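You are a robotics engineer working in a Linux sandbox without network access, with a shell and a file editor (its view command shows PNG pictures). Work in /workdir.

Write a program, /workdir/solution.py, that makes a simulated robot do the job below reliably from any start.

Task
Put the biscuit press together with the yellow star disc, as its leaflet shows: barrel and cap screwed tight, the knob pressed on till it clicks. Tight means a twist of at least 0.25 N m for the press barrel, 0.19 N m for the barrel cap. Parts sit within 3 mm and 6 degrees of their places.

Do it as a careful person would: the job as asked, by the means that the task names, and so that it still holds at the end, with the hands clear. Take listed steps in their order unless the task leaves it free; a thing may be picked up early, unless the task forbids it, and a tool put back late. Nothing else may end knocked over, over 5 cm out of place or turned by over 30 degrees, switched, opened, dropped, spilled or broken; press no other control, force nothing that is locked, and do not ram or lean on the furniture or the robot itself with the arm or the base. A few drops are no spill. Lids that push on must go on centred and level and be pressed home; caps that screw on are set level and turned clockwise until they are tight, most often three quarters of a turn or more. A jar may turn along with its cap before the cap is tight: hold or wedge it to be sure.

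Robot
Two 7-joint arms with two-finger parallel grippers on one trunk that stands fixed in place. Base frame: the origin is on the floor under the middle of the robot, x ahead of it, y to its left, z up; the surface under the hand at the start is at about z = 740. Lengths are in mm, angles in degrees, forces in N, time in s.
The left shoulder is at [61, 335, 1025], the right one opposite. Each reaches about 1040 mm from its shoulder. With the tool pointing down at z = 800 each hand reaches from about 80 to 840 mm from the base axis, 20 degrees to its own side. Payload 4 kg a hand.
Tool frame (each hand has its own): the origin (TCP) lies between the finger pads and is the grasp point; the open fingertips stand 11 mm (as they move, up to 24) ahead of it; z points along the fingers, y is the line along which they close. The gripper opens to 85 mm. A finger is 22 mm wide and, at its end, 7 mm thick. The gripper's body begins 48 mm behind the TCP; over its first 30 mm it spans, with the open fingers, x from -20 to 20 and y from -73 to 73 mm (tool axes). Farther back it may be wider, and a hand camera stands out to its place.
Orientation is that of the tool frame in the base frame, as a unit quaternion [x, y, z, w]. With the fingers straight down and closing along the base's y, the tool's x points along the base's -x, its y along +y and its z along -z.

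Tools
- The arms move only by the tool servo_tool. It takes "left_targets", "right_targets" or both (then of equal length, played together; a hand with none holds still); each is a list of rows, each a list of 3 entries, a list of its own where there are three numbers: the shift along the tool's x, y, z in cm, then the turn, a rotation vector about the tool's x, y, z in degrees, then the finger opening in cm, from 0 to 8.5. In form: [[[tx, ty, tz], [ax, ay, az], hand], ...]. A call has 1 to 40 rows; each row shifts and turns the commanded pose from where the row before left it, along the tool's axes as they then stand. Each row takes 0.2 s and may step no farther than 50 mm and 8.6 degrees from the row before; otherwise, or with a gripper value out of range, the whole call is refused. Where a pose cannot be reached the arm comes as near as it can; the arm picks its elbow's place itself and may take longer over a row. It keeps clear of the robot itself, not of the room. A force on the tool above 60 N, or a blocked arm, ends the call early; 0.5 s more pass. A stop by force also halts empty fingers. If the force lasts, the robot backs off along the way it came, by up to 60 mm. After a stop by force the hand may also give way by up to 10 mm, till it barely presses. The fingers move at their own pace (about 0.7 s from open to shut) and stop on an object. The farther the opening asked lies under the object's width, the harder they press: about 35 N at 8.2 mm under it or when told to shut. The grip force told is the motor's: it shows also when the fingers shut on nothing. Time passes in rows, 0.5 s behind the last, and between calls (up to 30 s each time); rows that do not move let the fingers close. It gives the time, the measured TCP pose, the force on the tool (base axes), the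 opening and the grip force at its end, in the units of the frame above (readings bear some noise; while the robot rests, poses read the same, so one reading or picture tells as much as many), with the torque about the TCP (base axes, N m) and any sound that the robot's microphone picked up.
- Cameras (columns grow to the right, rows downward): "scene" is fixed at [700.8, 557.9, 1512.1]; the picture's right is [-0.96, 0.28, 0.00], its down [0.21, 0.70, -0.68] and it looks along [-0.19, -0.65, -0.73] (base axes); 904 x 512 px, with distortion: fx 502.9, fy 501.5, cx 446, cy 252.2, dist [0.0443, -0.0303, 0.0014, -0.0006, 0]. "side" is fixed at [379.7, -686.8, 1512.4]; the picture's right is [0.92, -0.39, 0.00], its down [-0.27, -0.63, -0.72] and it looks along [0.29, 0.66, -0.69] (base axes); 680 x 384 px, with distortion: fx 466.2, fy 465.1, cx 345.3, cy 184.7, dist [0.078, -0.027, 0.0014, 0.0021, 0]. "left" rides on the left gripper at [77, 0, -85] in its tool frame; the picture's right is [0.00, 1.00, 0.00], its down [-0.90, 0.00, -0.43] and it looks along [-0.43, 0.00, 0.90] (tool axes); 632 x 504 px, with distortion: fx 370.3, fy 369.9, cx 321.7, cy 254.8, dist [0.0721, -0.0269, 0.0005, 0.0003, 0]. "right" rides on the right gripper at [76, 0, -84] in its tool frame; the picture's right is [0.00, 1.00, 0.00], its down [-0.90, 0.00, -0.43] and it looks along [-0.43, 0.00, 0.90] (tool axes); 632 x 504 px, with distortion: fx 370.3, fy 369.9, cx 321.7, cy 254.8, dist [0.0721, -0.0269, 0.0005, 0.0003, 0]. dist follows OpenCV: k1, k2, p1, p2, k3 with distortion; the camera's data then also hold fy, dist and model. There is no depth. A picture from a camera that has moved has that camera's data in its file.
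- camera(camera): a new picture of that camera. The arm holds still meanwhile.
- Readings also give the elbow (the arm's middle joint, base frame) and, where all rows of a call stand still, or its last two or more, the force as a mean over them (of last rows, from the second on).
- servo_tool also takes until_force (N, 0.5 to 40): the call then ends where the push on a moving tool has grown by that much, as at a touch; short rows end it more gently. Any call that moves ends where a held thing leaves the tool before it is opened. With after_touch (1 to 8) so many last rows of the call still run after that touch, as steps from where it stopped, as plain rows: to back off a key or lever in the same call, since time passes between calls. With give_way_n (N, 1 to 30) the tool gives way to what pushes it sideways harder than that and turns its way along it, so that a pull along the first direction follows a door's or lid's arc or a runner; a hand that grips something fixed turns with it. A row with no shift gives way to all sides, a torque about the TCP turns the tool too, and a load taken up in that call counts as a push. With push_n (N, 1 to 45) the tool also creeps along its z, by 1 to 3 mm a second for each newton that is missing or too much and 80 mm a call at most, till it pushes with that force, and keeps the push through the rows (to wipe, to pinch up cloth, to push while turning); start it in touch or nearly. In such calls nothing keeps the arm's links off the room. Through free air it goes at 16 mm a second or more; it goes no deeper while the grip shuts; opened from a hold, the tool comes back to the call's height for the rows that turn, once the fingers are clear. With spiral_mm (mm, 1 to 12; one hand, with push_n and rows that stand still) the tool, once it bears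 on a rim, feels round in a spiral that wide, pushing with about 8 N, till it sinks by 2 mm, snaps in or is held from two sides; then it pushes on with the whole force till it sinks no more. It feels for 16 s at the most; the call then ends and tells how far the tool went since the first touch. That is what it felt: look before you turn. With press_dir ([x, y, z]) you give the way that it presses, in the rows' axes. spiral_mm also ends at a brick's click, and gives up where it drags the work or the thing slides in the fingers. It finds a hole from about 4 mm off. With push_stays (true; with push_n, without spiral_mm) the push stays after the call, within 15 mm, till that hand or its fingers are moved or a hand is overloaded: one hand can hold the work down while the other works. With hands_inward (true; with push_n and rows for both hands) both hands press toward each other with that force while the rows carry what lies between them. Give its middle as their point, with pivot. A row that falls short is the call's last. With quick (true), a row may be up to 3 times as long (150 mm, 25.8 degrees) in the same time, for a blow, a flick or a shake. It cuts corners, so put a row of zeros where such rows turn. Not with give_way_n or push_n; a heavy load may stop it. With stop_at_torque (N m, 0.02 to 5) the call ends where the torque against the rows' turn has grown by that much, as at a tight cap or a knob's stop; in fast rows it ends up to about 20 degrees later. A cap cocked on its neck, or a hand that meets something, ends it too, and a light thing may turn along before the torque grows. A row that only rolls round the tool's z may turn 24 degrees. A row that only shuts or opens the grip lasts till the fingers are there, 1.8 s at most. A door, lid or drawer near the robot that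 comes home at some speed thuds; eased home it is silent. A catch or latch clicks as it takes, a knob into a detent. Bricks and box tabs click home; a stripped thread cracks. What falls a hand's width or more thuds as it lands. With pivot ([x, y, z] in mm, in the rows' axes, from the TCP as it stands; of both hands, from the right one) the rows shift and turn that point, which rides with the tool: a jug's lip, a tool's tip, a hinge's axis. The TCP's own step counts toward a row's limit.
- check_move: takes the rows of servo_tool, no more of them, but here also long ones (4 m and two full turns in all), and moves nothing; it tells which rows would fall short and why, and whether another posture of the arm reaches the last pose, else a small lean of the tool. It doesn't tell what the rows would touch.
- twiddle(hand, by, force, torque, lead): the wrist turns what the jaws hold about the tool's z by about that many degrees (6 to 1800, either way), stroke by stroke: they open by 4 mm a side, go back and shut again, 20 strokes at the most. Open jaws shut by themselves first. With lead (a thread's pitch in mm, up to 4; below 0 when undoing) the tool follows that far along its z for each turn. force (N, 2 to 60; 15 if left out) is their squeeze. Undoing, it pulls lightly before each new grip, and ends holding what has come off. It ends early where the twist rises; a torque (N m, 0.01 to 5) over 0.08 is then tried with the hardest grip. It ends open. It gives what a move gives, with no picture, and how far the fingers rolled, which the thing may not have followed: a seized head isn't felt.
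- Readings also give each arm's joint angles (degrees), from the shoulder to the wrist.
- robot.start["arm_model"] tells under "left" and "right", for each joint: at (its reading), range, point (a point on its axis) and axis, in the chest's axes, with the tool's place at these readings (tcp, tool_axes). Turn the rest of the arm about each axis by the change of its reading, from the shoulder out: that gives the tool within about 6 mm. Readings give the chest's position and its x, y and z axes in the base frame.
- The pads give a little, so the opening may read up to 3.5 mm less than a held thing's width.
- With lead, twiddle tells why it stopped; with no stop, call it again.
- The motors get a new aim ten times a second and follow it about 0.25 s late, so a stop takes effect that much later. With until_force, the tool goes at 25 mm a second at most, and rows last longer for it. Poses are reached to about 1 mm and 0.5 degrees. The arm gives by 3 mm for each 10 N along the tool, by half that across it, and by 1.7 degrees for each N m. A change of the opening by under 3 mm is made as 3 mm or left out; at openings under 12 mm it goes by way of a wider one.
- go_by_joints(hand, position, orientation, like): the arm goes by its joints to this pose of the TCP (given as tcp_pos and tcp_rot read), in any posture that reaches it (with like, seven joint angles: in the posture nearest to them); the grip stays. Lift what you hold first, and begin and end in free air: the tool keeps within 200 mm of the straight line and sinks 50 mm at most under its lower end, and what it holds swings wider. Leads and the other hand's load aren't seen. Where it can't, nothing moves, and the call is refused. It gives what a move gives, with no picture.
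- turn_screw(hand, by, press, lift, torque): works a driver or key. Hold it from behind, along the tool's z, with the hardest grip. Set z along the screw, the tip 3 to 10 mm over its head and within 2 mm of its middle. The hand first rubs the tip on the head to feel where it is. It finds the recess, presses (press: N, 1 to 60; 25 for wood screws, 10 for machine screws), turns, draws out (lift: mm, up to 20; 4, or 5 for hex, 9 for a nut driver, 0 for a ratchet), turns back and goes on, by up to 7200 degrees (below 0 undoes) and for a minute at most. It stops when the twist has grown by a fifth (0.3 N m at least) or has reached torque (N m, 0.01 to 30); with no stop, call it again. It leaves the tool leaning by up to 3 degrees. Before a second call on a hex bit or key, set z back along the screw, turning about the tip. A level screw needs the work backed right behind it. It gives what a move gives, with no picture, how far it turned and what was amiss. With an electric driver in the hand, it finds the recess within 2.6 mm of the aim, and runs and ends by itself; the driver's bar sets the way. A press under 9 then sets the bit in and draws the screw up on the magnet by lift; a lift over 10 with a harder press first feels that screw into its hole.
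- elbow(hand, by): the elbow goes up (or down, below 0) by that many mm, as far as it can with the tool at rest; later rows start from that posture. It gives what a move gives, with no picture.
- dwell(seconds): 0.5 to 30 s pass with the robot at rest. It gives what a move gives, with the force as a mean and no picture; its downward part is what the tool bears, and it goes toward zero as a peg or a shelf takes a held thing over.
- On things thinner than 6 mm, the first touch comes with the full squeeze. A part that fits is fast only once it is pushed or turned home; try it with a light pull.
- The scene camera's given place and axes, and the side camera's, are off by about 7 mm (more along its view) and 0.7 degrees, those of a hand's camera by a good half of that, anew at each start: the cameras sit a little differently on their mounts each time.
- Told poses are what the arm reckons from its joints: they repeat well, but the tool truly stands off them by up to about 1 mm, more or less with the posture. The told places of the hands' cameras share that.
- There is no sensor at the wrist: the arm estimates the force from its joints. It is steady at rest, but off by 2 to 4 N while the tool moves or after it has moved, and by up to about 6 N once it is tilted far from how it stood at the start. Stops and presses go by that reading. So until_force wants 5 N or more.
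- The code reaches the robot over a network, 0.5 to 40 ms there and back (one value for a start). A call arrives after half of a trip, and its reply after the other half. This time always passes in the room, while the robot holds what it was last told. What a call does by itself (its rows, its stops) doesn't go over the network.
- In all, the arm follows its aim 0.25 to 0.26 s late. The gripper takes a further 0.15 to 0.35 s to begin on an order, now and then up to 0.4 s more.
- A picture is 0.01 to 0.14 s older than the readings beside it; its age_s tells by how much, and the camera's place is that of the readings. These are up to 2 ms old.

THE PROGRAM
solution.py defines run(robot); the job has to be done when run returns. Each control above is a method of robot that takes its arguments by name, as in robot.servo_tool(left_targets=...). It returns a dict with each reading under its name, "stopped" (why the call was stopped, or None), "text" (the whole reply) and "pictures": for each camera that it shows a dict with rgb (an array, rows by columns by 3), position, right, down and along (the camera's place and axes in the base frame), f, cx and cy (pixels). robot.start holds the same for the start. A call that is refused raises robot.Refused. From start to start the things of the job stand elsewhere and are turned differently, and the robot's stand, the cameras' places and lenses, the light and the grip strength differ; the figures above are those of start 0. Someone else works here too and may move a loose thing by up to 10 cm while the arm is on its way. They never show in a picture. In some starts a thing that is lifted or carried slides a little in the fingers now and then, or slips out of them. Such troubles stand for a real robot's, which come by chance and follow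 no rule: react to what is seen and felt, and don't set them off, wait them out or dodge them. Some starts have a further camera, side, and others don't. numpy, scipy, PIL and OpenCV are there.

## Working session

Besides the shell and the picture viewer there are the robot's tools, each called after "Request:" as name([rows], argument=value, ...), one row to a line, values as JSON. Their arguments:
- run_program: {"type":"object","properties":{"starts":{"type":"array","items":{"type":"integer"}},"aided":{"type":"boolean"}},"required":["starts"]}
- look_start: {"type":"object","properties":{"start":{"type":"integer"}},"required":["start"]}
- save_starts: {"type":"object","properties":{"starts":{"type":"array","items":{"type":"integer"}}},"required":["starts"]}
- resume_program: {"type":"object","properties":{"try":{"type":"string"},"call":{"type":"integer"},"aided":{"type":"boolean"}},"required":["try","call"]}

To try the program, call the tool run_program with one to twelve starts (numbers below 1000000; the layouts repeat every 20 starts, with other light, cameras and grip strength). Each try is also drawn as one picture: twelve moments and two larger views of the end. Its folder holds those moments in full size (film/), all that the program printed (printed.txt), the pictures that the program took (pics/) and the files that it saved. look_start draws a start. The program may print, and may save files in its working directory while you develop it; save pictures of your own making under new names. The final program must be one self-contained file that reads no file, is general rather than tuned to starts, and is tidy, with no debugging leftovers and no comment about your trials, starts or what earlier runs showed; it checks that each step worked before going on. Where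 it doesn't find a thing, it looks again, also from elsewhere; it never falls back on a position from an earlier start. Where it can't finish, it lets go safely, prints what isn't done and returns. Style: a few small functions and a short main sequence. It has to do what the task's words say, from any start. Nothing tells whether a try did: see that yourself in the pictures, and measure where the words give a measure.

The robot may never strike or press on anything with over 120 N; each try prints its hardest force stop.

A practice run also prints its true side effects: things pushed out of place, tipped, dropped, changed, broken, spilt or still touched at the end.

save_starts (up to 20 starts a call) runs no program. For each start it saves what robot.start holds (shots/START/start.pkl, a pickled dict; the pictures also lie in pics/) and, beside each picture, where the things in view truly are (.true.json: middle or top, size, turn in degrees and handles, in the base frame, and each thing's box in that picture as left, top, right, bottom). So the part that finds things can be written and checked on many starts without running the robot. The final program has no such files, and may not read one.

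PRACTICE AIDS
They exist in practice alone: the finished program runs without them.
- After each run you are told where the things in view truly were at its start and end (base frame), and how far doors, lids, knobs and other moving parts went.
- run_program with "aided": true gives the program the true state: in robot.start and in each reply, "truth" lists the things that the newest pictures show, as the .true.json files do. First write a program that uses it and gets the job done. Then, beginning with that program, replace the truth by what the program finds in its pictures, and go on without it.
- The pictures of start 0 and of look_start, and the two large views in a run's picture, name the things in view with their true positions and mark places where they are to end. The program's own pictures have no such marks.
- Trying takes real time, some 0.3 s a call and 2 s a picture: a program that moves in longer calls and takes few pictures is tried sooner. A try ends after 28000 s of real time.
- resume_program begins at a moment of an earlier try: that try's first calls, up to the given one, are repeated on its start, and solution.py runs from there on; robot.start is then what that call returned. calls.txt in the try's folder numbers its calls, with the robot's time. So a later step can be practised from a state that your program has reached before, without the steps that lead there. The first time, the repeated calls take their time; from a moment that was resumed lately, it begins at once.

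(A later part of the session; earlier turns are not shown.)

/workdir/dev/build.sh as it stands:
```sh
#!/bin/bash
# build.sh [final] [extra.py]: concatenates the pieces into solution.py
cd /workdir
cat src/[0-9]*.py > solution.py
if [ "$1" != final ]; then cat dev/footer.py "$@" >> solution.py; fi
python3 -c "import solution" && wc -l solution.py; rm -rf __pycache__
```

Request:
run_program(starts=[512,503,508,517])

```text
start 512: the program ran to its end; ended at 320 s after 177 calls; force stops 0; side effects: none; picture: runs/078_start512/film.png
truly, at the start (base frame, mm): biscuit press foot middle [505.0, -210.0, 752.0], turned -88.0 degrees; yellow star disc middle [625.0, -125.0, 761.0], turned 90.0 degrees; press plunger middle [580.0, 195.0, 813.0], turned -123.0 degrees; press barrel middle [700.0, 245.0, 763.0], turned 168.0 degrees; barrel cap middle [702.0, 72.0, 750.0], turned 155.0 degrees; plunger knob middle [558.0, 93.0, 754.0], turned -96.0 degrees; pink flower disc middle [547.0, -125.0, 761.0], turned 90.0 degrees; disc rest middle [625.0, -125.0, 749.0], turned -180.0 degrees; green clover disc middle [703.0, -125.0, 761.0], turned 90.0 degrees; pressing block middle [530.0, 485.0, 752.0], turned 90.0 degrees; pressing block middle [620.0, 485.0, 752.0], turned 90.0 degrees; biscuit press leaflet middle [872.0, -194.0, 873.0], turned -86.0 degrees
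truly, at the end (base frame, mm): biscuit press foot middle [399.0, 48.0, 752.0], turned -48.0 degrees; yellow star disc middle [399.0, 49.0, 754.0], turned 110.0 degrees; press plunger middle [580.0, 195.0, 813.0], turned -123.0 degrees; press barrel middle [399.0, 48.0, 819.0], turned -99.0 degrees; barrel cap middle [702.0, 72.0, 750.0], turned 155.0 degrees; plunger knob middle [558.0, 93.0, 754.0], turned -96.0 degrees; pressing block middle [530.0, 485.0, 752.0], turned 90.0 degrees; strainer plate middle [540.0, 590.0, 748.0], turned 90.0 degrees; pressing block middle [620.0, 485.0, 752.0], turned 90.0 degrees; pressing plate middle [660.0, 590.0, 753.0], turned 90.0 degrees; thrust collar middle [705.0, 485.0, 744.0], turned 90.0 degrees
Trouble: stood the barrel on the table and forgot it.

t=320 calls=177 views=34 cpu=72

start 503: the program ran to its end; ended at 410 s after 248 calls; force stops 0; side effects: none; picture: runs/078_start503/film.png
truly, at the start (base frame, mm): biscuit press foot middle [668.0, -209.0, 752.0], turned 10.0 degrees; yellow star disc middle [599.0, -376.0, 761.0], turned 71.0 degrees; press plunger middle [671.0, -125.0, 813.0], turned 48.0 degrees; press barrel middle [637.0, 103.0, 763.0], turned -17.0 degrees; barrel cap middle [756.0, -211.0, 750.0], turned 110.0 degrees; plunger knob middle [519.0, -75.0, 754.0], turned 37.0 degrees; pink flower disc middle [526.0, -350.0, 761.0], turned 71.0 degrees; disc rest middle [599.0, -376.0, 749.0], turned 161.0 degrees; green clover disc middle [673.0, -402.0, 761.0], turned 71.0 degrees; pressing block middle [580.0, 285.0, 752.0], turned 90.0 degrees; pressing block middle [670.0, 285.0, 752.0], turned 90.0 degrees
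truly, at the end (base frame, mm): biscuit press foot middle [401.0, -2.0, 752.0], turned 77.0 degrees; yellow star disc middle [402.0, -3.0, 754.0], turned 122.0 degrees; press plunger middle [671.0, -125.0, 813.0], turned 48.0 degrees; press barrel middle [401.0, -2.0, 819.0], turned 8.0 degrees; barrel cap middle [756.0, -211.0, 750.0], turned 110.0 degrees; plunger knob middle [519.0, -75.0, 754.0], turned 37.0 degrees; pink flower disc middle [526.0, -350.0, 761.0], turned 71.0 degrees; strainer plate middle [590.0, 390.0, 748.0], turned 90.0 degrees; disc rest middle [599.0, -376.0, 749.0], turned 161.0 degrees; green clover disc middle [673.0, -402.0, 761.0], turned 71.0 degrees; pressing block middle [580.0, 285.0, 752.0], turned 90.0 degrees; pressing plate middle [710.0, 390.0, 753.0], turned 90.0 degrees; pressing block middle [670.0, 285.0, 752.0], turned 90.0 degrees
Trouble: the views of the foot do not agree.
Trouble: stood the barrel on the table and forgot it.
Trouble: the barrel does not meet the thread, so its other end goes down.

t=410 calls=248 views=47 cpu=48

start 508: the program ran to its end; ended at 343 s after 207 calls; force stops 0; side effects: none; picture: runs/078_start508/film.png
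truly, at the start (base frame, mm): biscuit press foot middle [583.0, 69.0, 752.0], turned 6.0 degrees; yellow star disc middle [715.0, -208.0, 761.0], turned 107.0 degrees; press plunger middle [645.0, -14.0, 813.0], turned 159.0 degrees; press barrel middle [734.0, 23.0, 763.0], turned -91.0 degrees; barrel cap middle [512.0, -65.0, 750.0], turned 158.0 degrees; plunger knob middle [723.0, -79.0, 754.0], turned -128.0 degrees; pressing block middle [580.0, 435.0, 752.0], turned 90.0 degrees; pink flower disc middle [641.0, -232.0, 761.0], turned 107.0 degrees; pressing block middle [670.0, 435.0, 752.0], turned 90.0 degrees; disc rest middle [715.0, -208.0, 749.0], turned -163.0 degrees
truly, at the end (base frame, mm): biscuit press foot middle [439.0, 65.0, 752.0], turned 15.0 degrees; yellow star disc middle [438.0, 65.0, 754.0], turned 146.0 degrees; press plunger middle [645.0, -14.0, 813.0], turned 159.0 degrees; press barrel middle [439.0, 65.0, 819.0], turned -63.0 degrees; barrel cap middle [512.0, -65.0, 750.0], turned 158.0 degrees; plunger knob middle [723.0, -79.0, 754.0], turned -128.0 degrees; pressing block middle [580.0, 435.0, 752.0], turned 90.0 degrees; strainer plate middle [590.0, 540.0, 748.0], turned 90.0 degrees; pink flower disc middle [641.0, -232.0, 761.0], turned 107.0 degrees
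Trouble: stood the barrel on the table and forgot it.
Trouble: the barrel does not meet the thread, so its other end goes down.

t=343 calls=207 views=38 cpu=44

start 517: the program ran to its end; ended at 327 s after 175 calls; force stops 0; side effects: none; picture: runs/078_start517/film.png
truly, at the start (base frame, mm): biscuit press foot middle [715.0, -80.0, 752.0], turned -99.0 degrees; yellow star disc middle [551.0, -277.0, 761.0], turned 59.0 degrees; press plunger middle [620.0, -69.0, 813.0], turned 171.0 degrees; press barrel middle [496.0, -96.0, 763.0], turned -19.0 degrees; barrel cap middle [544.0, 38.0, 750.0], turned -70.0 degrees; plunger knob middle [542.0, 117.0, 754.0], turned -43.0 degrees; pink flower disc middle [485.0, -237.0, 761.0], turned 59.0 degrees; disc rest middle [551.0, -277.0, 749.0], turned 149.0 degrees; green clover disc middle [618.0, -318.0, 761.0], turned 59.0 degrees; pressing block middle [530.0, 385.0, 752.0], turned 90.0 degrees; pressing block middle [620.0, 385.0, 752.0], turned 90.0 degrees
truly, at the end (base frame, mm): biscuit press foot middle [397.0, 34.0, 752.0], turned 45.0 degrees; yellow star disc middle [398.0, 35.0, 754.0], turned 180.0 degrees; press plunger middle [620.0, -69.0, 813.0], turned 171.0 degrees; press barrel middle [397.0, 34.0, 819.0], turned -155.0 degrees; barrel cap middle [544.0, 38.0, 750.0], turned -70.0 degrees; plunger knob middle [542.0, 117.0, 754.0], turned -43.0 degrees; strainer plate middle [540.0, 490.0, 748.0], turned 90.0 degrees; pressing block middle [530.0, 385.0, 752.0], turned 90.0 degrees; pressing block middle [620.0, 385.0, 752.0], turned 90.0 degrees; pressing plate middle [660.0, 490.0, 753.0], turned 90.0 degrees; green clover disc middle [618.0,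 -318.0, 761.0], turned 59.0 degrees; disc rest middle [551.0, -277.0, 749.0], turned 149.0 degrees; pink flower disc middle [485.0, -237.0, 761.0], turned 59.0 degrees; thrust collar middle [705.0, 385.0, 744.0], turned 90.0 degrees
Trouble: stood the barrel on the table and forgot it.

t=327 calls=175 views=34 cpu=69
```

```bash
cd /workdir; dev/build.sh final; cp solution.py /tmp/final_079.py; rm -rf /tmp/src_079; cp -r src /tmp/src_079; awk 'length>120' solution.py | wc -l; cat dev/t32.py
```

```text
1503 solution.py
0
from v import *
import os,re,time
from multiprocessing import Pool
old=open('/tmp/src_075/20_vision.py').read(); old=old[old.index('def search('):old.index('def as_seen')].replace('def search','def search0')
exec(old,S.__dict__); search0=S.search0
def one(run):
    try: E=pickle.load(open(f'/workdir/runs/{run}/views.pkl','rb'))
    except Exception: return []
    out=[]
    for e in E:
        if e['pic']['position'][2]<1030 or not e['truth']: continue
        v=load_view(e)
        for part in (FOOT,BARREL,PLUNGER):
            t=truth_of(e['truth'],part)
            if not t or part.name in e['fitted'] or e['part']==part.name: continue
            model=part
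            if part is FOOT:
                if 'cap' not in e['fitted']: continue
                cap = tuple((z + CAP.seat + 2.5, r) for z, r in CAP.pieces[0])
                model=FOOT._replace(hollow=None, pieces=FOOT.pieces + (cap,),veil=(((27, 22), (132, 23.4)),),rests=FOOT.rests[:1])
            c=np.array(t['centre'])-UP*740
            if not v.shows(v.project(c[None]+[[0,0,0],[40,0,0],[-40,0,0],[0,40,0],[0,-40,0],[0,0,50]])).all(): continue
            r=[]
            for f in (search0,search):
                s=f(v,model,False)
                ok=[x for x in s if np.linalg.norm(flat(middle_of(part,x.pose)-c))<22 and x.score>0.55]
                bad=[x.score for x in s if np.linalg.norm(flat(middle_of(part,x.pose)-c))>=22]
                r+=[bool(ok),max(bad,default=0)]
            out.append((part.name+' '+str(round(t['tilt']/45)*45%180),run,e['n'],*r))
    return out
runs=[r for r in sorted(os.listdir('/workdir/runs')) if r[:3] in('046','048','049','060','063','067','069','070','077')]
with Pool(8) as P: R=sum(P.map(one,runs,1),[])
for k in sorted({r[0] for r in R}):
    A=np.array([r[3:] for r in R if r[0]==k],float)
    print(k,len(A),'old found %.2f bad>.68 %d | new found %.2f bad>.68 %d'%(A[:,0].mean(),(A[:,1]>.68).sum(),A[:,2].mean(),(A[:,3]>.68).sum()))
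print([r[:3] for r in R if r[3] and not r[5]])
```

Request:
run_program(starts=[520,521,522,523,524,525,526,527,528,529,530,531])

```text
start 520: the program ran to its end; ended at 760 s after 410 calls; force stops 0; side effects: none; picture: runs/079_start520/film.png
truly, at the start (base frame, mm): biscuit press foot middle [582.0, -317.0, 752.0], turned -86.0 degrees; yellow star disc middle [625.0, -225.0, 761.0], turned 90.0 degrees; press plunger middle [691.0, 64.0, 813.0], turned -171.0 degrees; press barrel middle [503.0, -102.0, 763.0], turned 157.0 degrees; barrel cap middle [651.0, 244.0, 750.0], turned 109.0 degrees; plunger knob middle [511.0, 40.0, 754.0], turned 77.0 degrees; pink flower disc middle [547.0, -225.0, 761.0], turned 90.0 degrees; disc rest middle [625.0, -225.0, 749.0], turned -180.0 degrees; pressing block middle [530.0, 385.0, 752.0], turned 90.0 degrees; pressing block middle [620.0, 385.0, 752.0], turned 90.0 degrees; green clover disc middle [703.0, -225.0, 761.0], turned 90.0 degrees; thrust collar middle [705.0, 385.0, 744.0], turned 90.0 degrees; carton leaflet middle [886.0, 180.0, 873.0], turned 90.0 degrees; biscuit press leaflet middle [845.0, -260.0, 873.0], turned -89.0 degrees; strainer plate middle [540.0, 490.0, 748.0], turned 90.0 degrees; pressing plate middle [660.0, 490.0, 753.0], turned 90.0 degrees
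truly, at the end (base frame, mm): biscuit press foot middle [398.0, -3.0, 752.0], turned -52.0 degrees; yellow star disc middle [399.0, -4.0, 754.0], turned -165.0 degrees; press plunger middle [398.0, -4.0, 830.0], turned 118.0 degrees; press barrel middle [398.0, -3.0, 814.0], turned 96.0 degrees; barrel cap middle [398.0, -3.0, 872.0], turned 88.0 degrees; plunger knob middle [398.0, -4.0, 909.0], turned 27.0 degrees; strainer plate middle [540.0, 490.0, 748.0], turned 90.0 degrees; pressing block middle [530.0, 385.0, 752.0], turned 90.0 degrees; pressing block middle [620.0, 385.0, 752.0], turned 90.0 degrees; pressing plate middle [660.0, 490.0, 753.0], turned 90.0 degrees; pink flower disc middle [547.0, -225.0, 761.0], turned 90.0 degrees; thrust collar middle [705.0, 385.0, 744.0], turned 90.0 degrees; disc rest middle [625.0, -225.0, 749.0], turned -180.0 degrees
truly, parts that move: brown carton back top flap turns from 90 (shut) to 0 (open) degrees: 0 at the start, 0 to 0 on the way, 0 at the end
Trouble: the barrel does not meet the thread, so its other end goes down.
The press is put together.

start 521: the program ran to its end; ended at 611 s after 327 calls; force stops 0; side effects: none; picture: runs/079_start521/film.png
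truly, at the start (base frame, mm): biscuit press foot middle [612.0, -165.0, 752.0], turned 78.0 degrees; yellow star disc middle [681.0, -310.0, 761.0], turned 81.0 degrees; press plunger middle [687.0, -221.0, 813.0], turned -102.0 degrees; press barrel middle [437.0, -1.0, 763.0], turned 48.0 degrees; barrel cap middle [617.0, -8.0, 750.0], turned -42.0 degrees; plunger knob middle [763.0, -28.0, 754.0], turned 108.0 degrees; pink flower disc middle [604.0, -298.0, 761.0], turned 81.0 degrees; disc rest middle [681.0, -310.0, 749.0], turned 171.0 degrees; pressing block middle [580.0, 335.0, 752.0], turned 90.0 degrees; green clover disc middle [758.0, -322.0, 761.0], turned 81.0 degrees
truly, at the end (base frame, mm): biscuit press foot middle [400.0, 151.0, 752.0], turned 84.0 degrees; yellow star disc middle [400.0, 151.0, 754.0], turned 166.0 degrees; press plunger middle [400.0, 151.0, 830.0], turned -53.0 degrees; press barrel middle [400.0, 151.0, 814.0], turned -120.0 degrees; barrel cap middle [400.0, 151.0, 872.0], turned -3.0 degrees; plunger knob middle [400.0, 151.0, 909.0], turned 48.0 degrees; strainer plate middle [590.0, 440.0, 748.0], turned 90.0 degrees; pressing block middle [580.0, 335.0, 752.0], turned 90.0 degrees; pink flower disc middle [604.0, -298.0, 761.0], turned 81.0 degrees; pressing plate middle [710.0, 440.0, 753.0], turned 90.0 degrees; pressing block middle [670.0, 335.0, 752.0], turned 90.0 degrees; disc rest middle [681.0, -310.0, 749.0], turned 171.0 degrees; green clover disc middle [758.0, -322.0, 761.0], turned 81.0 degrees
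truly, parts that move: brown carton front top flap turns from 90 (shut) to 0 (open) degrees: 0 at the start, 0 to 0 on the way, 0 at the end
Trouble: the cap is no longer where it was.
The press is put together.

start 522: the program ran to its end; ended at 715 s after 390 calls; force stops 0; side effects: none; picture: runs/079_start522/film.png
truly, at the start (base frame, mm): biscuit press foot middle [650.0, 178.0, 752.0], turned -165.0 degrees; yellow star disc middle [588.0, -277.0, 761.0], turned 92.0 degrees; press plunger middle [780.0, -49.0, 813.0], turned -141.0 degrees; press barrel middle [630.0, -71.0, 763.0], turned 177.0 degrees; barrel cap middle [656.0, -180.0, 750.0], turned -167.0 degrees; plunger knob middle [736.0, -206.0, 754.0], turned -171.0 degrees; pink flower disc middle [510.0, -280.0, 761.0], turned 92.0 degrees; disc rest middle [588.0, -277.0, 749.0], turned -178.0 degrees; green clover disc middle [666.0, -274.0, 761.0], turned 92.0 degrees; pressing block middle [580.0, 335.0, 752.0], turned 90.0 degrees; pressing block middle [670.0, 335.0, 752.0], turned 90.0 degrees; strainer plate middle [590.0, 440.0, 748.0], turned 90.0 degrees; thrust collar middle [755.0, 335.0, 744.0], turned 90.0 degrees; pressing plate middle [710.0, 440.0, 753.0], turned 90.0 degrees
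truly, at the end (base frame, mm): biscuit press foot middle [458.0, -1.0, 752.0], turned -128.0 degrees; yellow star disc middle [459.0, -1.0, 754.0], turned -105.0 degrees; press plunger middle [457.0, 0.0, 830.0], turned 98.0 degrees; press barrel middle [458.0, -1.0, 814.0], turned -122.0 degrees; barrel cap middle [458.0, -1.0, 872.0], turned 150.0 degrees; plunger knob middle [457.0, 0.0, 909.0], turned -137.0 degrees; pressing block middle [580.0, 335.0, 752.0], turned 90.0 degrees; pink flower disc middle [510.0, -280.0, 761.0], turned 92.0 degrees; disc rest middle [588.0, -277.0, 749.0], turned -178.0 degrees; pressing block middle [670.0, 335.0, 752.0], turned 90.0 degrees; green clover disc middle [666.0, -274.0, 761.0], turned 92.0 degrees
truly, parts that move: brown carton back top flap turns from 90 (shut) to 0 (open) degrees: 0 at the start, 0 to 0 on the way, 0 at the end; brown carton front top flap turns from 90 (shut) to 0 (open) degrees: 0 at the start, 0 to 0 on the way, 0 at the end; brown carton left top flap turns from 90 (shut) to 0 (open) degrees: 0 at the start, 0 to 0 on the way, 0 at the end
Trouble: the foot slipped out of the fingers.
Trouble: the yellow disc slipped out of the fingers.
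Trouble: the yellow disc is not seen where it was.
The press is put together.

start 523: the program ran to its end; ended at 805 s after 444 calls; force stops 0; side effects: none; picture: runs/079_start523/film.png
truly, at the start (base frame, mm): biscuit press foot middle [668.0, -209.0, 752.0], turned 10.0 degrees; yellow star disc middle [599.0, -376.0, 761.0], turned 71.0 degrees; press plunger middle [671.0, -125.0, 813.0], turned 48.0 degrees; press barrel middle [637.0, 103.0, 763.0], turned -17.0 degrees; barrel cap middle [756.0, -211.0, 750.0], turned 110.0 degrees; plunger knob middle [519.0, -75.0, 754.0], turned 37.0 degrees; pink flower disc middle [526.0, -350.0, 761.0], turned 71.0 degrees; disc rest middle [599.0, -376.0, 749.0], turned 161.0 degrees; green clover disc middle [673.0, -402.0, 761.0], turned 71.0 degrees; pressing block middle [580.0, 285.0, 752.0], turned 90.0 degrees; pressing block middle [670.0, 285.0, 752.0], turned 90.0 degrees
truly, at the end (base frame, mm): biscuit press foot middle [422.0, 20.0, 752.0], turned 64.0 degrees; yellow star disc middle [422.0, 20.0, 754.0], turned 153.0 degrees; press plunger middle [423.0, 21.0, 830.0], turned 73.0 degrees; press barrel middle [422.0, 20.0, 814.0], turned -175.0 degrees; barrel cap middle [422.0, 20.0, 872.0], turned 43.0 degrees; plunger knob middle [423.0, 21.0, 909.0], turned 63.0 degrees; pink flower disc middle [526.0, -350.0, 761.0], turned 71.0 degrees; strainer plate middle [590.0, 390.0, 748.0], turned 90.0 degrees; disc rest middle [599.0, -376.0, 749.0], turned 161.0 degrees; green clover disc middle [673.0, -402.0, 761.0], turned 71.0 degrees; pressing block middle [580.0, 285.0, 752.0], turned 90.0 degrees; pressing plate middle [710.0, 390.0, 753.0], turned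 90.0 degrees; pressing block middle [670.0, 285.0, 752.0], turned 90.0 degrees
Trouble: the barrel slipped out of the fingers.
Trouble: the barrel slipped out of the fingers.
Trouble: the barrel does not meet the thread, so its other end goes down.
Trouble: the cap slipped out of the fingers.
The press is put together.

start 524: the program ran to its end; ended at 669 s after 348 calls; force stops 0; side effects: none; picture: runs/079_start524/film.png
truly, at the start (base frame, mm): biscuit press foot middle [548.0, 57.0, 752.0], turned -12.0 degrees; yellow star disc middle [724.0, -247.0, 761.0], turned 89.0 degrees; press plunger middle [583.0, -164.0, 813.0], turned -11.0 degrees; press barrel middle [794.0, -111.0, 763.0], turned 96.0 degrees; barrel cap middle [697.0, -60.0, 750.0], turned -38.0 degrees; plunger knob middle [771.0, 234.0, 754.0], turned 5.0 degrees; pink flower disc middle [646.0, -246.0, 761.0], turned 89.0 degrees; pressing block middle [580.0, 385.0, 752.0], turned 90.0 degrees; disc rest middle [724.0, -247.0, 749.0], turned 179.0 degrees; pressing block middle [670.0, 385.0, 752.0], turned 90.0 degrees; strainer plate middle [590.0, 490.0, 748.0], turned 90.0 degrees; green clover disc middle [802.0, -248.0, 761.0], turned 89.0 degrees; thrust collar middle [755.0, 385.0, 744.0], turned 90.0 degrees
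truly, at the end (base frame, mm): biscuit press foot middle [475.0, -11.0, 752.0], turned 15.0 degrees; yellow star disc middle [475.0, -12.0, 754.0], turned 175.0 degrees; press plunger middle [475.0, -12.0, 830.0], turned 1.0 degrees; press barrel middle [475.0, -11.0, 814.0], turned -125.0 degrees; barrel cap middle [475.0, -11.0, 872.0], turned 17.0 degrees; plunger knob middle [475.0, -12.0, 909.0], turned 92.0 degrees; strainer plate middle [590.0, 490.0, 748.0], turned 90.0 degrees; pressing block middle [580.0, 385.0, 752.0], turned 90.0 degrees; pressing block middle [670.0, 385.0, 752.0], turned 90.0 degrees; pressing plate middle [710.0, 490.0, 753.0], turned 90.0 degrees; pink flower disc middle [646.0, -246.0, 761.0], turned 89.0 degrees; thrust collar middle [755.0, 385.0, 744.0], turned 90.0 degrees
truly, parts that move: brown carton front top flap turns from 90 (shut) to 0 (open) degrees: 0 at the start, 0 to 0 on the way, 0 at the end; brown carton left top flap turns from 90 (shut) to 0 (open) degrees: 0 at the start, 0 to 0 on the way, 0 at the end; brown carton back top flap turns from 90 (shut) to 0 (open) degrees: 0 at the start, 0 to 0 on the way, 0 at the end
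Trouble: the barrel is no longer where it was.
The press is put together.

start 525: the program ran to its end; ended at 745 s after 421 calls; force stops 0; side effects: none; picture: runs/079_start525/film.png
truly, at the start (base frame, mm): biscuit press foot middle [638.0, -73.0, 752.0], turned -77.0 degrees; yellow star disc middle [694.0, -296.0, 761.0], turned 78.0 degrees; press plunger middle [778.0, 92.0, 813.0], turned -135.0 degrees; press barrel middle [494.0, -140.0, 763.0], turned -30.0 degrees; barrel cap middle [479.0, -22.0, 750.0], turned -105.0 degrees; plunger knob middle [733.0, -197.0, 754.0], turned -58.0 degrees; pink flower disc middle [617.0, -279.0, 761.0], turned 78.0 degrees; disc rest middle [694.0, -296.0, 749.0], turned 168.0 degrees; pressing block middle [580.0, 335.0, 752.0], turned 90.0 degrees; green clover disc middle [770.0, -313.0, 761.0], turned 78.0 degrees; pressing block middle [670.0, 335.0, 752.0], turned 90.0 degrees
truly, at the end (base frame, mm): biscuit press foot middle [605.0, 69.0, 752.0], turned -65.0 degrees; yellow star disc middle [605.0, 69.0, 754.0], turned 6.0 degrees; press plunger middle [605.0, 69.0, 830.0], turned 180.0 degrees; press barrel middle [605.0, 69.0, 814.0], turned 36.0 degrees; barrel cap middle [605.0, 69.0, 872.0], turned -75.0 degrees; plunger knob middle [605.0, 69.0, 909.0], turned -37.0 degrees; strainer plate middle [590.0, 440.0, 748.0], turned 90.0 degrees; pressing block middle [580.0, 335.0, 752.0], turned 90.0 degrees; pink flower disc middle [617.0, -279.0, 761.0], turned 78.0 degrees; pressing plate middle [710.0, 440.0, 753.0], turned 90.0 degrees; pressing block middle [670.0, 335.0, 752.0], turned 90.0 degrees; disc rest middle [694.0, -296.0, 749.0], turned 168.0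 degrees; thrust collar middle [755.0, 335.0, 744.0], turned 90.0 degrees
truly, parts that move: brown carton back top flap turns from 90 (shut) to 0 (open) degrees: 0 at the start, 0 to 0 on the way, 0 at the end
Trouble: the barrel slipped out of the fingers.
Trouble: the barrel is not in the press.
The press is put together.

start 526: the program ran to its end; ended at 999 s after 575 calls; force stops 0; side effects: none; picture: runs/079_start526/film.png
truly, at the start (base frame, mm): biscuit press foot middle [609.0, 11.0, 752.0], turned 109.0 degrees; yellow star disc middle [620.0, -213.0, 761.0], turned 122.0 degrees; press plunger middle [497.0, -16.0, 813.0], turned 99.0 degrees; press barrel middle [746.0, -57.0, 763.0], turned -68.0 degrees; barrel cap middle [523.0, 157.0, 750.0], turned 176.0 degrees; plunger knob middle [630.0, -62.0, 754.0], turned -98.0 degrees; pressing block middle [530.0, 335.0, 752.0], turned 90.0 degrees; pressing block middle [620.0, 335.0, 752.0], turned 90.0 degrees; strainer plate middle [540.0, 440.0, 748.0], turned 90.0 degrees; pink flower disc middle [554.0, -254.0, 761.0], turned 122.0 degrees; thrust collar middle [705.0, 335.0, 744.0], turned 90.0 degrees; pressing plate middle [660.0, 440.0, 753.0], turned 90.0 degrees; disc rest middle [620.0, -213.0, 749.0], turned -148.0 degrees; green clover disc middle [686.0, -172.0, 761.0], turned 122.0 degrees
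truly, at the end (base frame, mm): biscuit press foot middle [606.0, 33.0, 752.0], turned 106.0 degrees; yellow star disc middle [606.0, 34.0, 754.0], turned 148.0 degrees; press plunger middle [606.0, 33.0, 830.0], turned 114.0 degrees; press barrel middle [606.0, 33.0, 814.0], turned -148.0 degrees; barrel cap middle [606.0, 33.0, 872.0], turned 161.0 degrees; plunger knob middle [606.0, 33.0, 909.0], turned -91.0 degrees; strainer plate middle [540.0, 440.0, 748.0], turned 90.0 degrees; pressing block middle [530.0, 335.0, 752.0], turned 90.0 degrees; pressing plate middle [660.0, 440.0, 753.0], turned 90.0 degrees; pressing block middle [620.0, 335.0, 752.0], turned 90.0 degrees; pink flower disc middle [554.0, -254.0, 761.0], turned 122.0 degrees; thrust collar middle [705.0, 335.0, 744.0], turned 90.0 degrees; disc rest middle [620.0, -213.0, 749.0], turned -148.0 degrees
Trouble: the foot is no longer where it was.
Trouble: the yellow disc does not lie as it did.
Trouble: the barrel does not meet the thread, so its other end goes down.
Trouble: the barrel is not seen where it was.
Trouble: the barrel is nowhere to be seen.
Trouble: the barrel does not meet the thread, so its other end goes down.
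The press is put together.

start 527: the program ran to its end; ended at 581 s after 306 calls; force stops 0; side effects: none; picture: runs/079_start527/film.png
truly, at the start (base frame, mm): biscuit press foot middle [646.0, 32.0, 752.0], turned -57.0 degrees; yellow star disc middle [575.0, -251.0, 761.0], turned 55.0 degrees; press plunger middle [736.0, -235.0, 813.0], turned 30.0 degrees; press barrel middle [529.0, -51.0, 763.0], turned -63.0 degrees; barrel cap middle [667.0, -97.0, 750.0], turned 63.0 degrees; plunger knob middle [748.0, 10.0, 754.0], turned -46.0 degrees; pink flower disc middle [512.0, -206.0, 761.0], turned 55.0 degrees; disc rest middle [575.0, -251.0, 749.0], turned 145.0 degrees; green clover disc middle [639.0, -296.0, 761.0], turned 55.0 degrees; pressing block middle [580.0, 335.0, 752.0], turned 90.0 degrees; pressing block middle [670.0, 335.0, 752.0], turned 90.0 degrees; thrust collar middle [755.0, 335.0, 744.0], turned 90.0 degrees; strainer plate middle [590.0, 440.0, 748.0], turned 90.0 degrees; pressing plate middle [710.0, 440.0, 753.0], turned 90.0 degrees; carton leaflet middle [936.0, 130.0, 873.0], turned 90.0 degrees
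truly, at the end (base frame, mm): biscuit press foot middle [401.0, 40.0, 752.0], turned -69.0 degrees; yellow star disc middle [402.0, 40.0, 754.0], turned 163.0 degrees; press plunger middle [402.0, 40.0, 830.0], turned 95.0 degrees; press barrel middle [401.0, 40.0, 814.0], turned 129.0 degrees; barrel cap middle [401.0, 40.0, 872.0], turned 90.0 degrees; plunger knob middle [402.0, 40.0, 909.0], turned -136.0 degrees; strainer plate middle [590.0, 440.0, 748.0], turned 90.0 degrees; pressing block middle [580.0, 335.0, 752.0], turned 90.0 degrees; green clover disc middle [639.0, -296.0, 761.0], turned 55.0 degrees; pressing plate middle [710.0, 440.0, 753.0], turned 90.0 degrees; pressing block middle [670.0, 335.0, 752.0], turned 90.0 degrees; disc rest middle [575.0, -251.0, 749.0], turned 145.0 degrees; pink flower disc middle [512.0, -206.0, 761.0], turned 55.0 degrees; thrust collar middle [755.0, 335.0, 744.0], turned 90.0 degrees
The press is put together.

start 528: the program ran to its end; ended at 628 s after 335 calls; force stops 0; side effects: none; picture: runs/079_start528/film.png
truly, at the start (base frame, mm): biscuit press foot middle [583.0, 68.0, 752.0], turned 6.0 degrees; yellow star disc middle [715.0, -209.0, 761.0], turned 107.0 degrees; press plunger middle [645.0, -14.0, 813.0], turned 159.0 degrees; press barrel middle [734.0, 23.0, 763.0], turned -91.0 degrees; barrel cap middle [512.0, -65.0, 750.0], turned 158.0 degrees; plunger knob middle [723.0, -80.0, 754.0], turned -128.0 degrees; pink flower disc middle [641.0, -232.0, 761.0], turned 107.0 degrees; disc rest middle [715.0, -209.0, 749.0], turned -163.0 degrees; green clover disc middle [790.0, -186.0, 761.0], turned 107.0 degrees; pressing block middle [580.0, 435.0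, 752.0], turned 90.0 degrees
truly, at the end (base frame, mm): biscuit press foot middle [459.0, 64.0, 752.0], turned 5.0 degrees; yellow star disc middle [459.0, 65.0, 754.0], turned -137.0 degrees; press plunger middle [460.0, 64.0, 830.0], turned 175.0 degrees; press barrel middle [459.0, 64.0, 814.0], turned -171.0 degrees; barrel cap middle [459.0, 64.0, 872.0], turned 163.0 degrees; plunger knob middle [460.0, 64.0, 909.0], turned 133.0 degrees; pressing block middle [580.0, 435.0, 752.0], turned 90.0 degrees; strainer plate middle [590.0, 540.0, 748.0], turned 90.0 degrees; pressing block middle [670.0, 435.0, 752.0], turned 90.0 degrees; pressing plate middle [710.0, 540.0, 753.0], turned 90.0 degrees; pink flower disc middle [641.0, -232.0, 761.0], turned 107.0 degrees; thrust collar middle [755.0, 435.0, 744.0], turned 90.0 degrees
truly, parts that move: brown carton back top flap turns from 90 (shut) to 0 (open) degrees: 0 at the start, 0 to 0 on the way, 0 at the end
Trouble: the barrel does not lie as it did.
The press is put together.

start 529: the program ran to its end; ended at 776 s after 410 calls; force stops 0; side effects: none; picture: runs/079_start529/film.png
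truly, at the start (base frame, mm): biscuit press foot middle [739.0, 148.0, 752.0], turned 110.0 degrees; yellow star disc middle [596.0, -280.0, 761.0], turned 77.0 degrees; press plunger middle [772.0, -140.0, 813.0], turned -14.0 degrees; press barrel middle [679.0, -17.0, 763.0], turned 60.0 degrees; barrel cap middle [539.0, 118.0, 750.0], turned -151.0 degrees; plunger knob middle [531.0, 32.0, 754.0], turned 149.0 degrees; pressing block middle [580.0, 335.0, 752.0], turned 90.0 degrees; pink flower disc middle [520.0, -262.0, 761.0], turned 77.0 degrees; pressing block middle [670.0, 335.0, 752.0], turned 90.0 degrees; strainer plate middle [590.0, 440.0, 748.0], turned 90.0 degrees; disc rest middle [596.0, -280.0, 749.0], turned 167.0 degrees; pressing plate middle [710.0, 440.0, 753.0], turned 90.0 degrees; green clover disc middle [672.0, -298.0, 761.0], turned 77.0 degrees; thrust collar middle [755.0, 335.0, 744.0], turned 90.0 degrees
truly, at the end (base frame, mm): biscuit press foot middle [401.0, -50.0, 752.0], turned -163.0 degrees; yellow star disc middle [401.0, -50.0, 754.0], turned 146.0 degrees; press plunger middle [401.0, -51.0, 830.0], turned -80.0 degrees; press barrel middle [401.0, -50.0, 814.0], turned 101.0 degrees; barrel cap middle [401.0, -50.0, 872.0], turned -156.0 degrees; plunger knob middle [401.0, -51.0, 909.0], turned 144.0 degrees; strainer plate middle [590.0, 440.0, 748.0], turned 90.0 degrees; pressing block middle [580.0, 335.0, 752.0], turned 90.0 degrees; pink flower disc middle [520.0, -262.0, 761.0], turned 77.0 degrees; disc rest middle [596.0, -280.0, 749.0], turned 167.0 degrees; pressing plate middle [710.0, 440.0, 753.0], turned 90.0 degrees; pressing block middle [670.0, 335.0, 752.0], turned 90.0 degrees; green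 clover disc middle [672.0, -298.0, 761.0], turned 77.0 degrees; thrust collar middle [755.0, 335.0, 744.0], turned 90.0 degrees
truly, parts that move: brown carton front top flap turns from 90 (shut) to 0 (open) degrees: 0 at the start, 0 to 0 on the way, 0 at the end
Trouble: the barrel does not meet the thread, so its other end goes down.
The press is put together.

start 530: the program ran to its end; ended at 738 s after 385 calls; force stops 0; side effects: none; picture: runs/079_start530/film.png
truly, at the start (base frame, mm): biscuit press foot middle [622.0, -110.0, 752.0], turned -165.0 degrees; yellow star disc middle [657.0, -386.0, 761.0], turned 101.0 degrees; press plunger middle [754.0, -38.0, 813.0], turned -16.0 degrees; press barrel middle [583.0, -243.0, 763.0], turned -18.0 degrees; barrel cap middle [611.0, 68.0, 750.0], turned -96.0 degrees; plunger knob middle [699.0, -167.0, 754.0], turned -148.0 degrees; pink flower disc middle [580.0, -401.0, 761.0], turned 101.0 degrees; pressing block middle [580.0, 235.0, 752.0], turned 90.0 degrees; disc rest middle [657.0, -386.0, 749.0], turned -169.0 degrees; strainer plate middle [590.0, 340.0, 748.0], turned 90.0 degrees; pressing block middle [670.0, 235.0, 752.0], turned 90.0 degrees; green clover disc middle [733.0, -371.0, 761.0], turned 101.0 degrees
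truly, at the end (base frame, mm): biscuit press foot middle [449.0, -3.0, 752.0], turned 142.0 degrees; yellow star disc middle [449.0, -4.0, 754.0], turned -105.0 degrees; press plunger middle [449.0, -3.0, 830.0], turned -136.0 degrees; press barrel middle [449.0, -3.0, 814.0], turned 118.0 degrees; barrel cap middle [449.0, -3.0, 872.0], turned -113.0 degrees; plunger knob middle [449.0, -3.0, 909.0], turned -122.0 degrees; pink flower disc middle [580.0, -401.0, 761.0], turned 101.0 degrees; strainer plate middle [590.0, 340.0, 748.0], turned 90.0 degrees; disc rest middle [657.0, -386.0, 749.0], turned -169.0 degrees; pressing block middle [580.0, 235.0, 752.0], turned 90.0 degrees; green clover disc middle [733.0, -371.0, 761.0], turned 101.0 degrees; pressing plate middle [710.0, 340.0, 753.0], turned 90.0 degrees; pressing block middle [670.0, 235.0, 752.0], turned 90.0 degrees
Trouble: the barrel does not meet the thread, so its other end goes down.
The press is put together.

start 531: the program ran to its end; ended at 594 s after 323 calls; force stops 0; side effects: none; picture: runs/079_start531/film.png
truly, at the start (base frame, mm): biscuit press foot middle [642.0, -32.0, 752.0], turned -14.0 degrees; yellow star disc middle [522.0, -308.0, 761.0], turned 66.0 degrees; press plunger middle [723.0, 11.0, 813.0], turned 103.0 degrees; press barrel middle [440.0, -138.0, 763.0], turned -31.0 degrees; barrel cap middle [644.0, 69.0, 750.0], turned -82.0 degrees; plunger knob middle [700.0, -237.0, 754.0], turned 106.0 degrees; pink flower disc middle [450.0, -277.0, 761.0], turned 66.0 degrees; disc rest middle [522.0, -308.0, 749.0], turned 156.0 degrees; green clover disc middle [593.0, -339.0, 761.0], turned 66.0 degrees; pressing block middle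 [530.0, 285.0, 752.0], turned 90.0 degrees; pressing block middle [620.0, 285.0, 752.0], turned 90.0 degrees; thrust collar middle [705.0, 285.0, 744.0], turned 90.0 degrees; strainer plate middle [540.0, 390.0, 748.0], turned 90.0 degrees; pressing plate middle [660.0, 390.0, 753.0], turned 90.0 degrees; carton leaflet middle [886.0, 80.0, 873.0], turned 90.0 degrees; biscuit press leaflet middle [864.0, -401.0, 873.0], turned -89.0 degrees
truly, at the end (base frame, mm): biscuit press foot middle [498.0, 9.0, 752.0], turned -29.0 degrees; yellow star disc middle [498.0, 9.0, 754.0], turned 99.0 degrees; press plunger middle [498.0, 10.0, 830.0], turned 40.0 degrees; press barrel middle [498.0, 9.0, 814.0], turned 127.0 degrees; barrel cap middle [498.0, 9.0, 872.0], turned -79.0 degrees; plunger knob middle [498.0, 10.0, 909.0], turned 132.0 degrees; strainer plate middle [540.0, 390.0, 748.0], turned 90.0 degrees; green clover disc middle [593.0, -339.0, 761.0], turned 66.0 degrees; pink flower disc middle [450.0, -277.0, 761.0], turned 66.0 degrees; disc rest middle [522.0, -308.0, 749.0], turned 156.0 degrees; pressing block middle [530.0, 285.0, 752.0], turned 90.0 degrees; pressing plate middle [660.0, 390.0, 753.0], turned 90.0 degrees; pressing block middle [620.0, 285.0, 752.0], turned 90.0 degrees; thrust collar middle [705.0, 285.0, 744.0], turned 90.0 degrees
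truly, parts that move: brown carton back top flap turns from 90 (shut) to 0 (open) degrees: 0 at the start, 0 to 0 on the way, 0 at the end
The press is put together.
```

View /workdir/runs/079_start526/film.png

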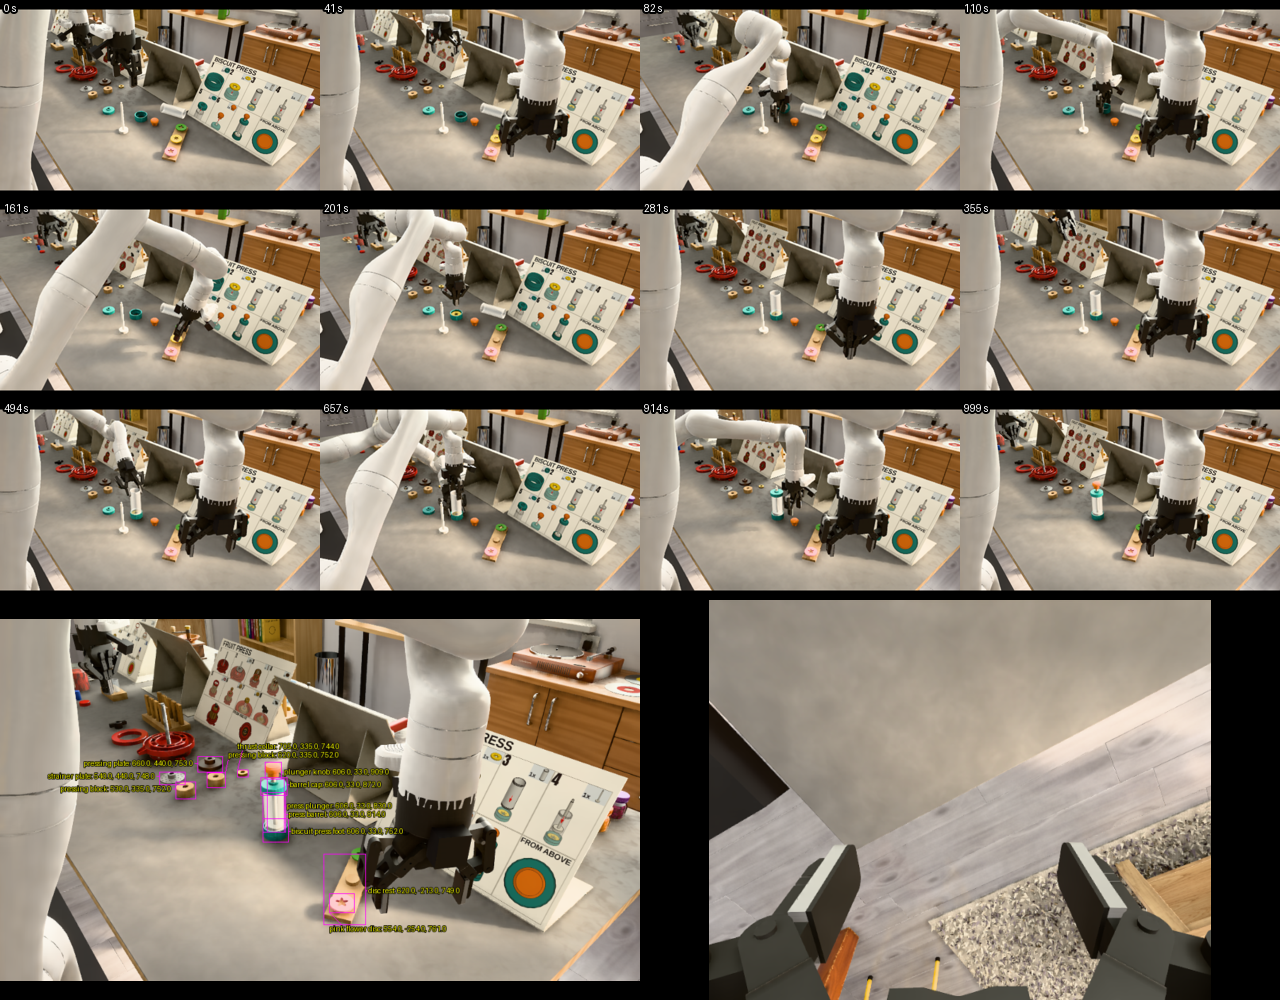

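```bash
cd /workdir/runs/079_start526; ls; ls pics | head -100 | tr '\n' ' '; sed -n 1,5p calls.txt
```

```text
calls.txt
film
film.png
pics
printed.txt
solution.py
000_left.json 000_left.png 000_right.json 000_right.png 000_scene.json 000_scene.png 000_side.json 000_side.png 009_right.json 009_right.png 014_left.json 014_left.png 019_left.json 019_left.png 035_right.json 035_right.png 044_right.json 044_right.png 052_right.json 052_right.png 055_right.json 055_right.png 060_right.json 060_right.png 065_left.json 065_left.png 069_left.json 069_left.png 075_left.json 075_left.png 084_left.json 084_left.png 086_left.json 086_left.png 089_left.json 089_left.png 092_left.json 092_left.png 094_left.json 094_left.png 098_right.json 098_right.png 100_right.json 100_right.png 103_right.json 103_right.png 106_right.json 106_right.png 108_right.json 108_right.png 112_right.json 112_right.png 119_right.json 119_right.png 122_right.json 122_right.png 129_right.json 129_right.png 140_right.json 140_right.png 152_left.json 152_left.png 155_left.json 155_left.png 162_left.json 162_left.png 174_left.json 174_left.png 187_left.json 187_left.png 193_left.json 193_left.png 198_right.json 198_right.png 202_left.json 202_left.png 206_left.json 206_left.png 209_left.json 209_left.png 212_left.json 212_left.png 217_right.json 217_right.png 222_left.json 222_left.png 227_right.json 227_right.png 231_left.json 231_left.png 234_left.json 234_left.png 238_left.json 238_left.png 241_left.json 241_left.png 253_left.json 253_left.png 256_left.json 256_left.png 1 1.2 s servo_tool
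2 5.7 s go_by_joints
3 6.7 s servo_tool
4 10.4 s go_by_joints
5 22.1 s check_move
```

```bash
cd /workdir/runs/079_start526; sed -n 170,200p calls.txt; python3 - <<'E'
import cv2,numpy as np
a=[cv2.imread(f'pics/{n}.png') for n in ('187_left','193_left','253_left','256_left')]
cv2.imwrite('/tmp/m526.png',np.vstack([np.hstack(a[:2]),np.hstack(a[2:])]))
E
ls pics | grep png | tr '\n' ' '
```

```text
170 289.1 s check_move
171 292.2 s servo_tool
172 292.2 s camera
173 295.1 s check_move
174 296.9 s servo_tool
175 296.9 s camera
176 299.8 s check_move
177 302.3 s servo_tool
178 302.3 s camera
179 305.4 s check_move
180 310.5 s servo_tool
181 310.5 s camera
182 317.6 s servo_tool
183 317.6 s check_move
184 319.7 s servo_tool
185 319.7 s camera
186 323.6 s servo_tool
187 323.6 s check_move
188 325.9 s servo_tool
189 326.7 s elbow
190 326.8 s camera
191 331.9 s servo_tool
192 331.9 s check_move
193 335.5 s servo_tool
194 335.5 s camera
195 341.9 s servo_tool
196 342.0 s check_move
197 344.5 s servo_tool
198 344.5 s camera
199 347.1 s check_move
200 352.2 s servo_tool
000_left.png 000_right.png 000_scene.png 000_side.png 009_right.png 014_left.png 019_left.png 035_right.png 044_right.png 052_right.png 055_right.png 060_right.png 065_left.png 069_left.png 075_left.png 084_left.png 086_left.png 089_left.png 092_left.png 094_left.png 098_right.png 100_right.png 103_right.png 106_right.png 108_right.png 112_right.png 119_right.png 122_right.png 129_right.png 140_right.png 152_left.png 155_left.png 162_left.png 174_left.png 187_left.png 193_left.png 198_right.png 202_left.png 206_left.png 209_left.png 212_left.png 217_right.png 222_left.png 227_right.png 231_left.png 234_left.png 238_left.png 241_left.png 253_left.png 256_left.png 264_left.png 275_left.png 278_left.png 286_left.png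 297_left.png 379_left.png 388_right.png 391_left.png 436_right.png 445_right.png 448_right.png 454_right.png 467_right.png 475_right.png 478_right.png 484_right.png 503_right.png 512_right.png 514_left.png 547_left.png 556_left.png 560_left.png 566_left.png 610_left.png 618_left.png 
```

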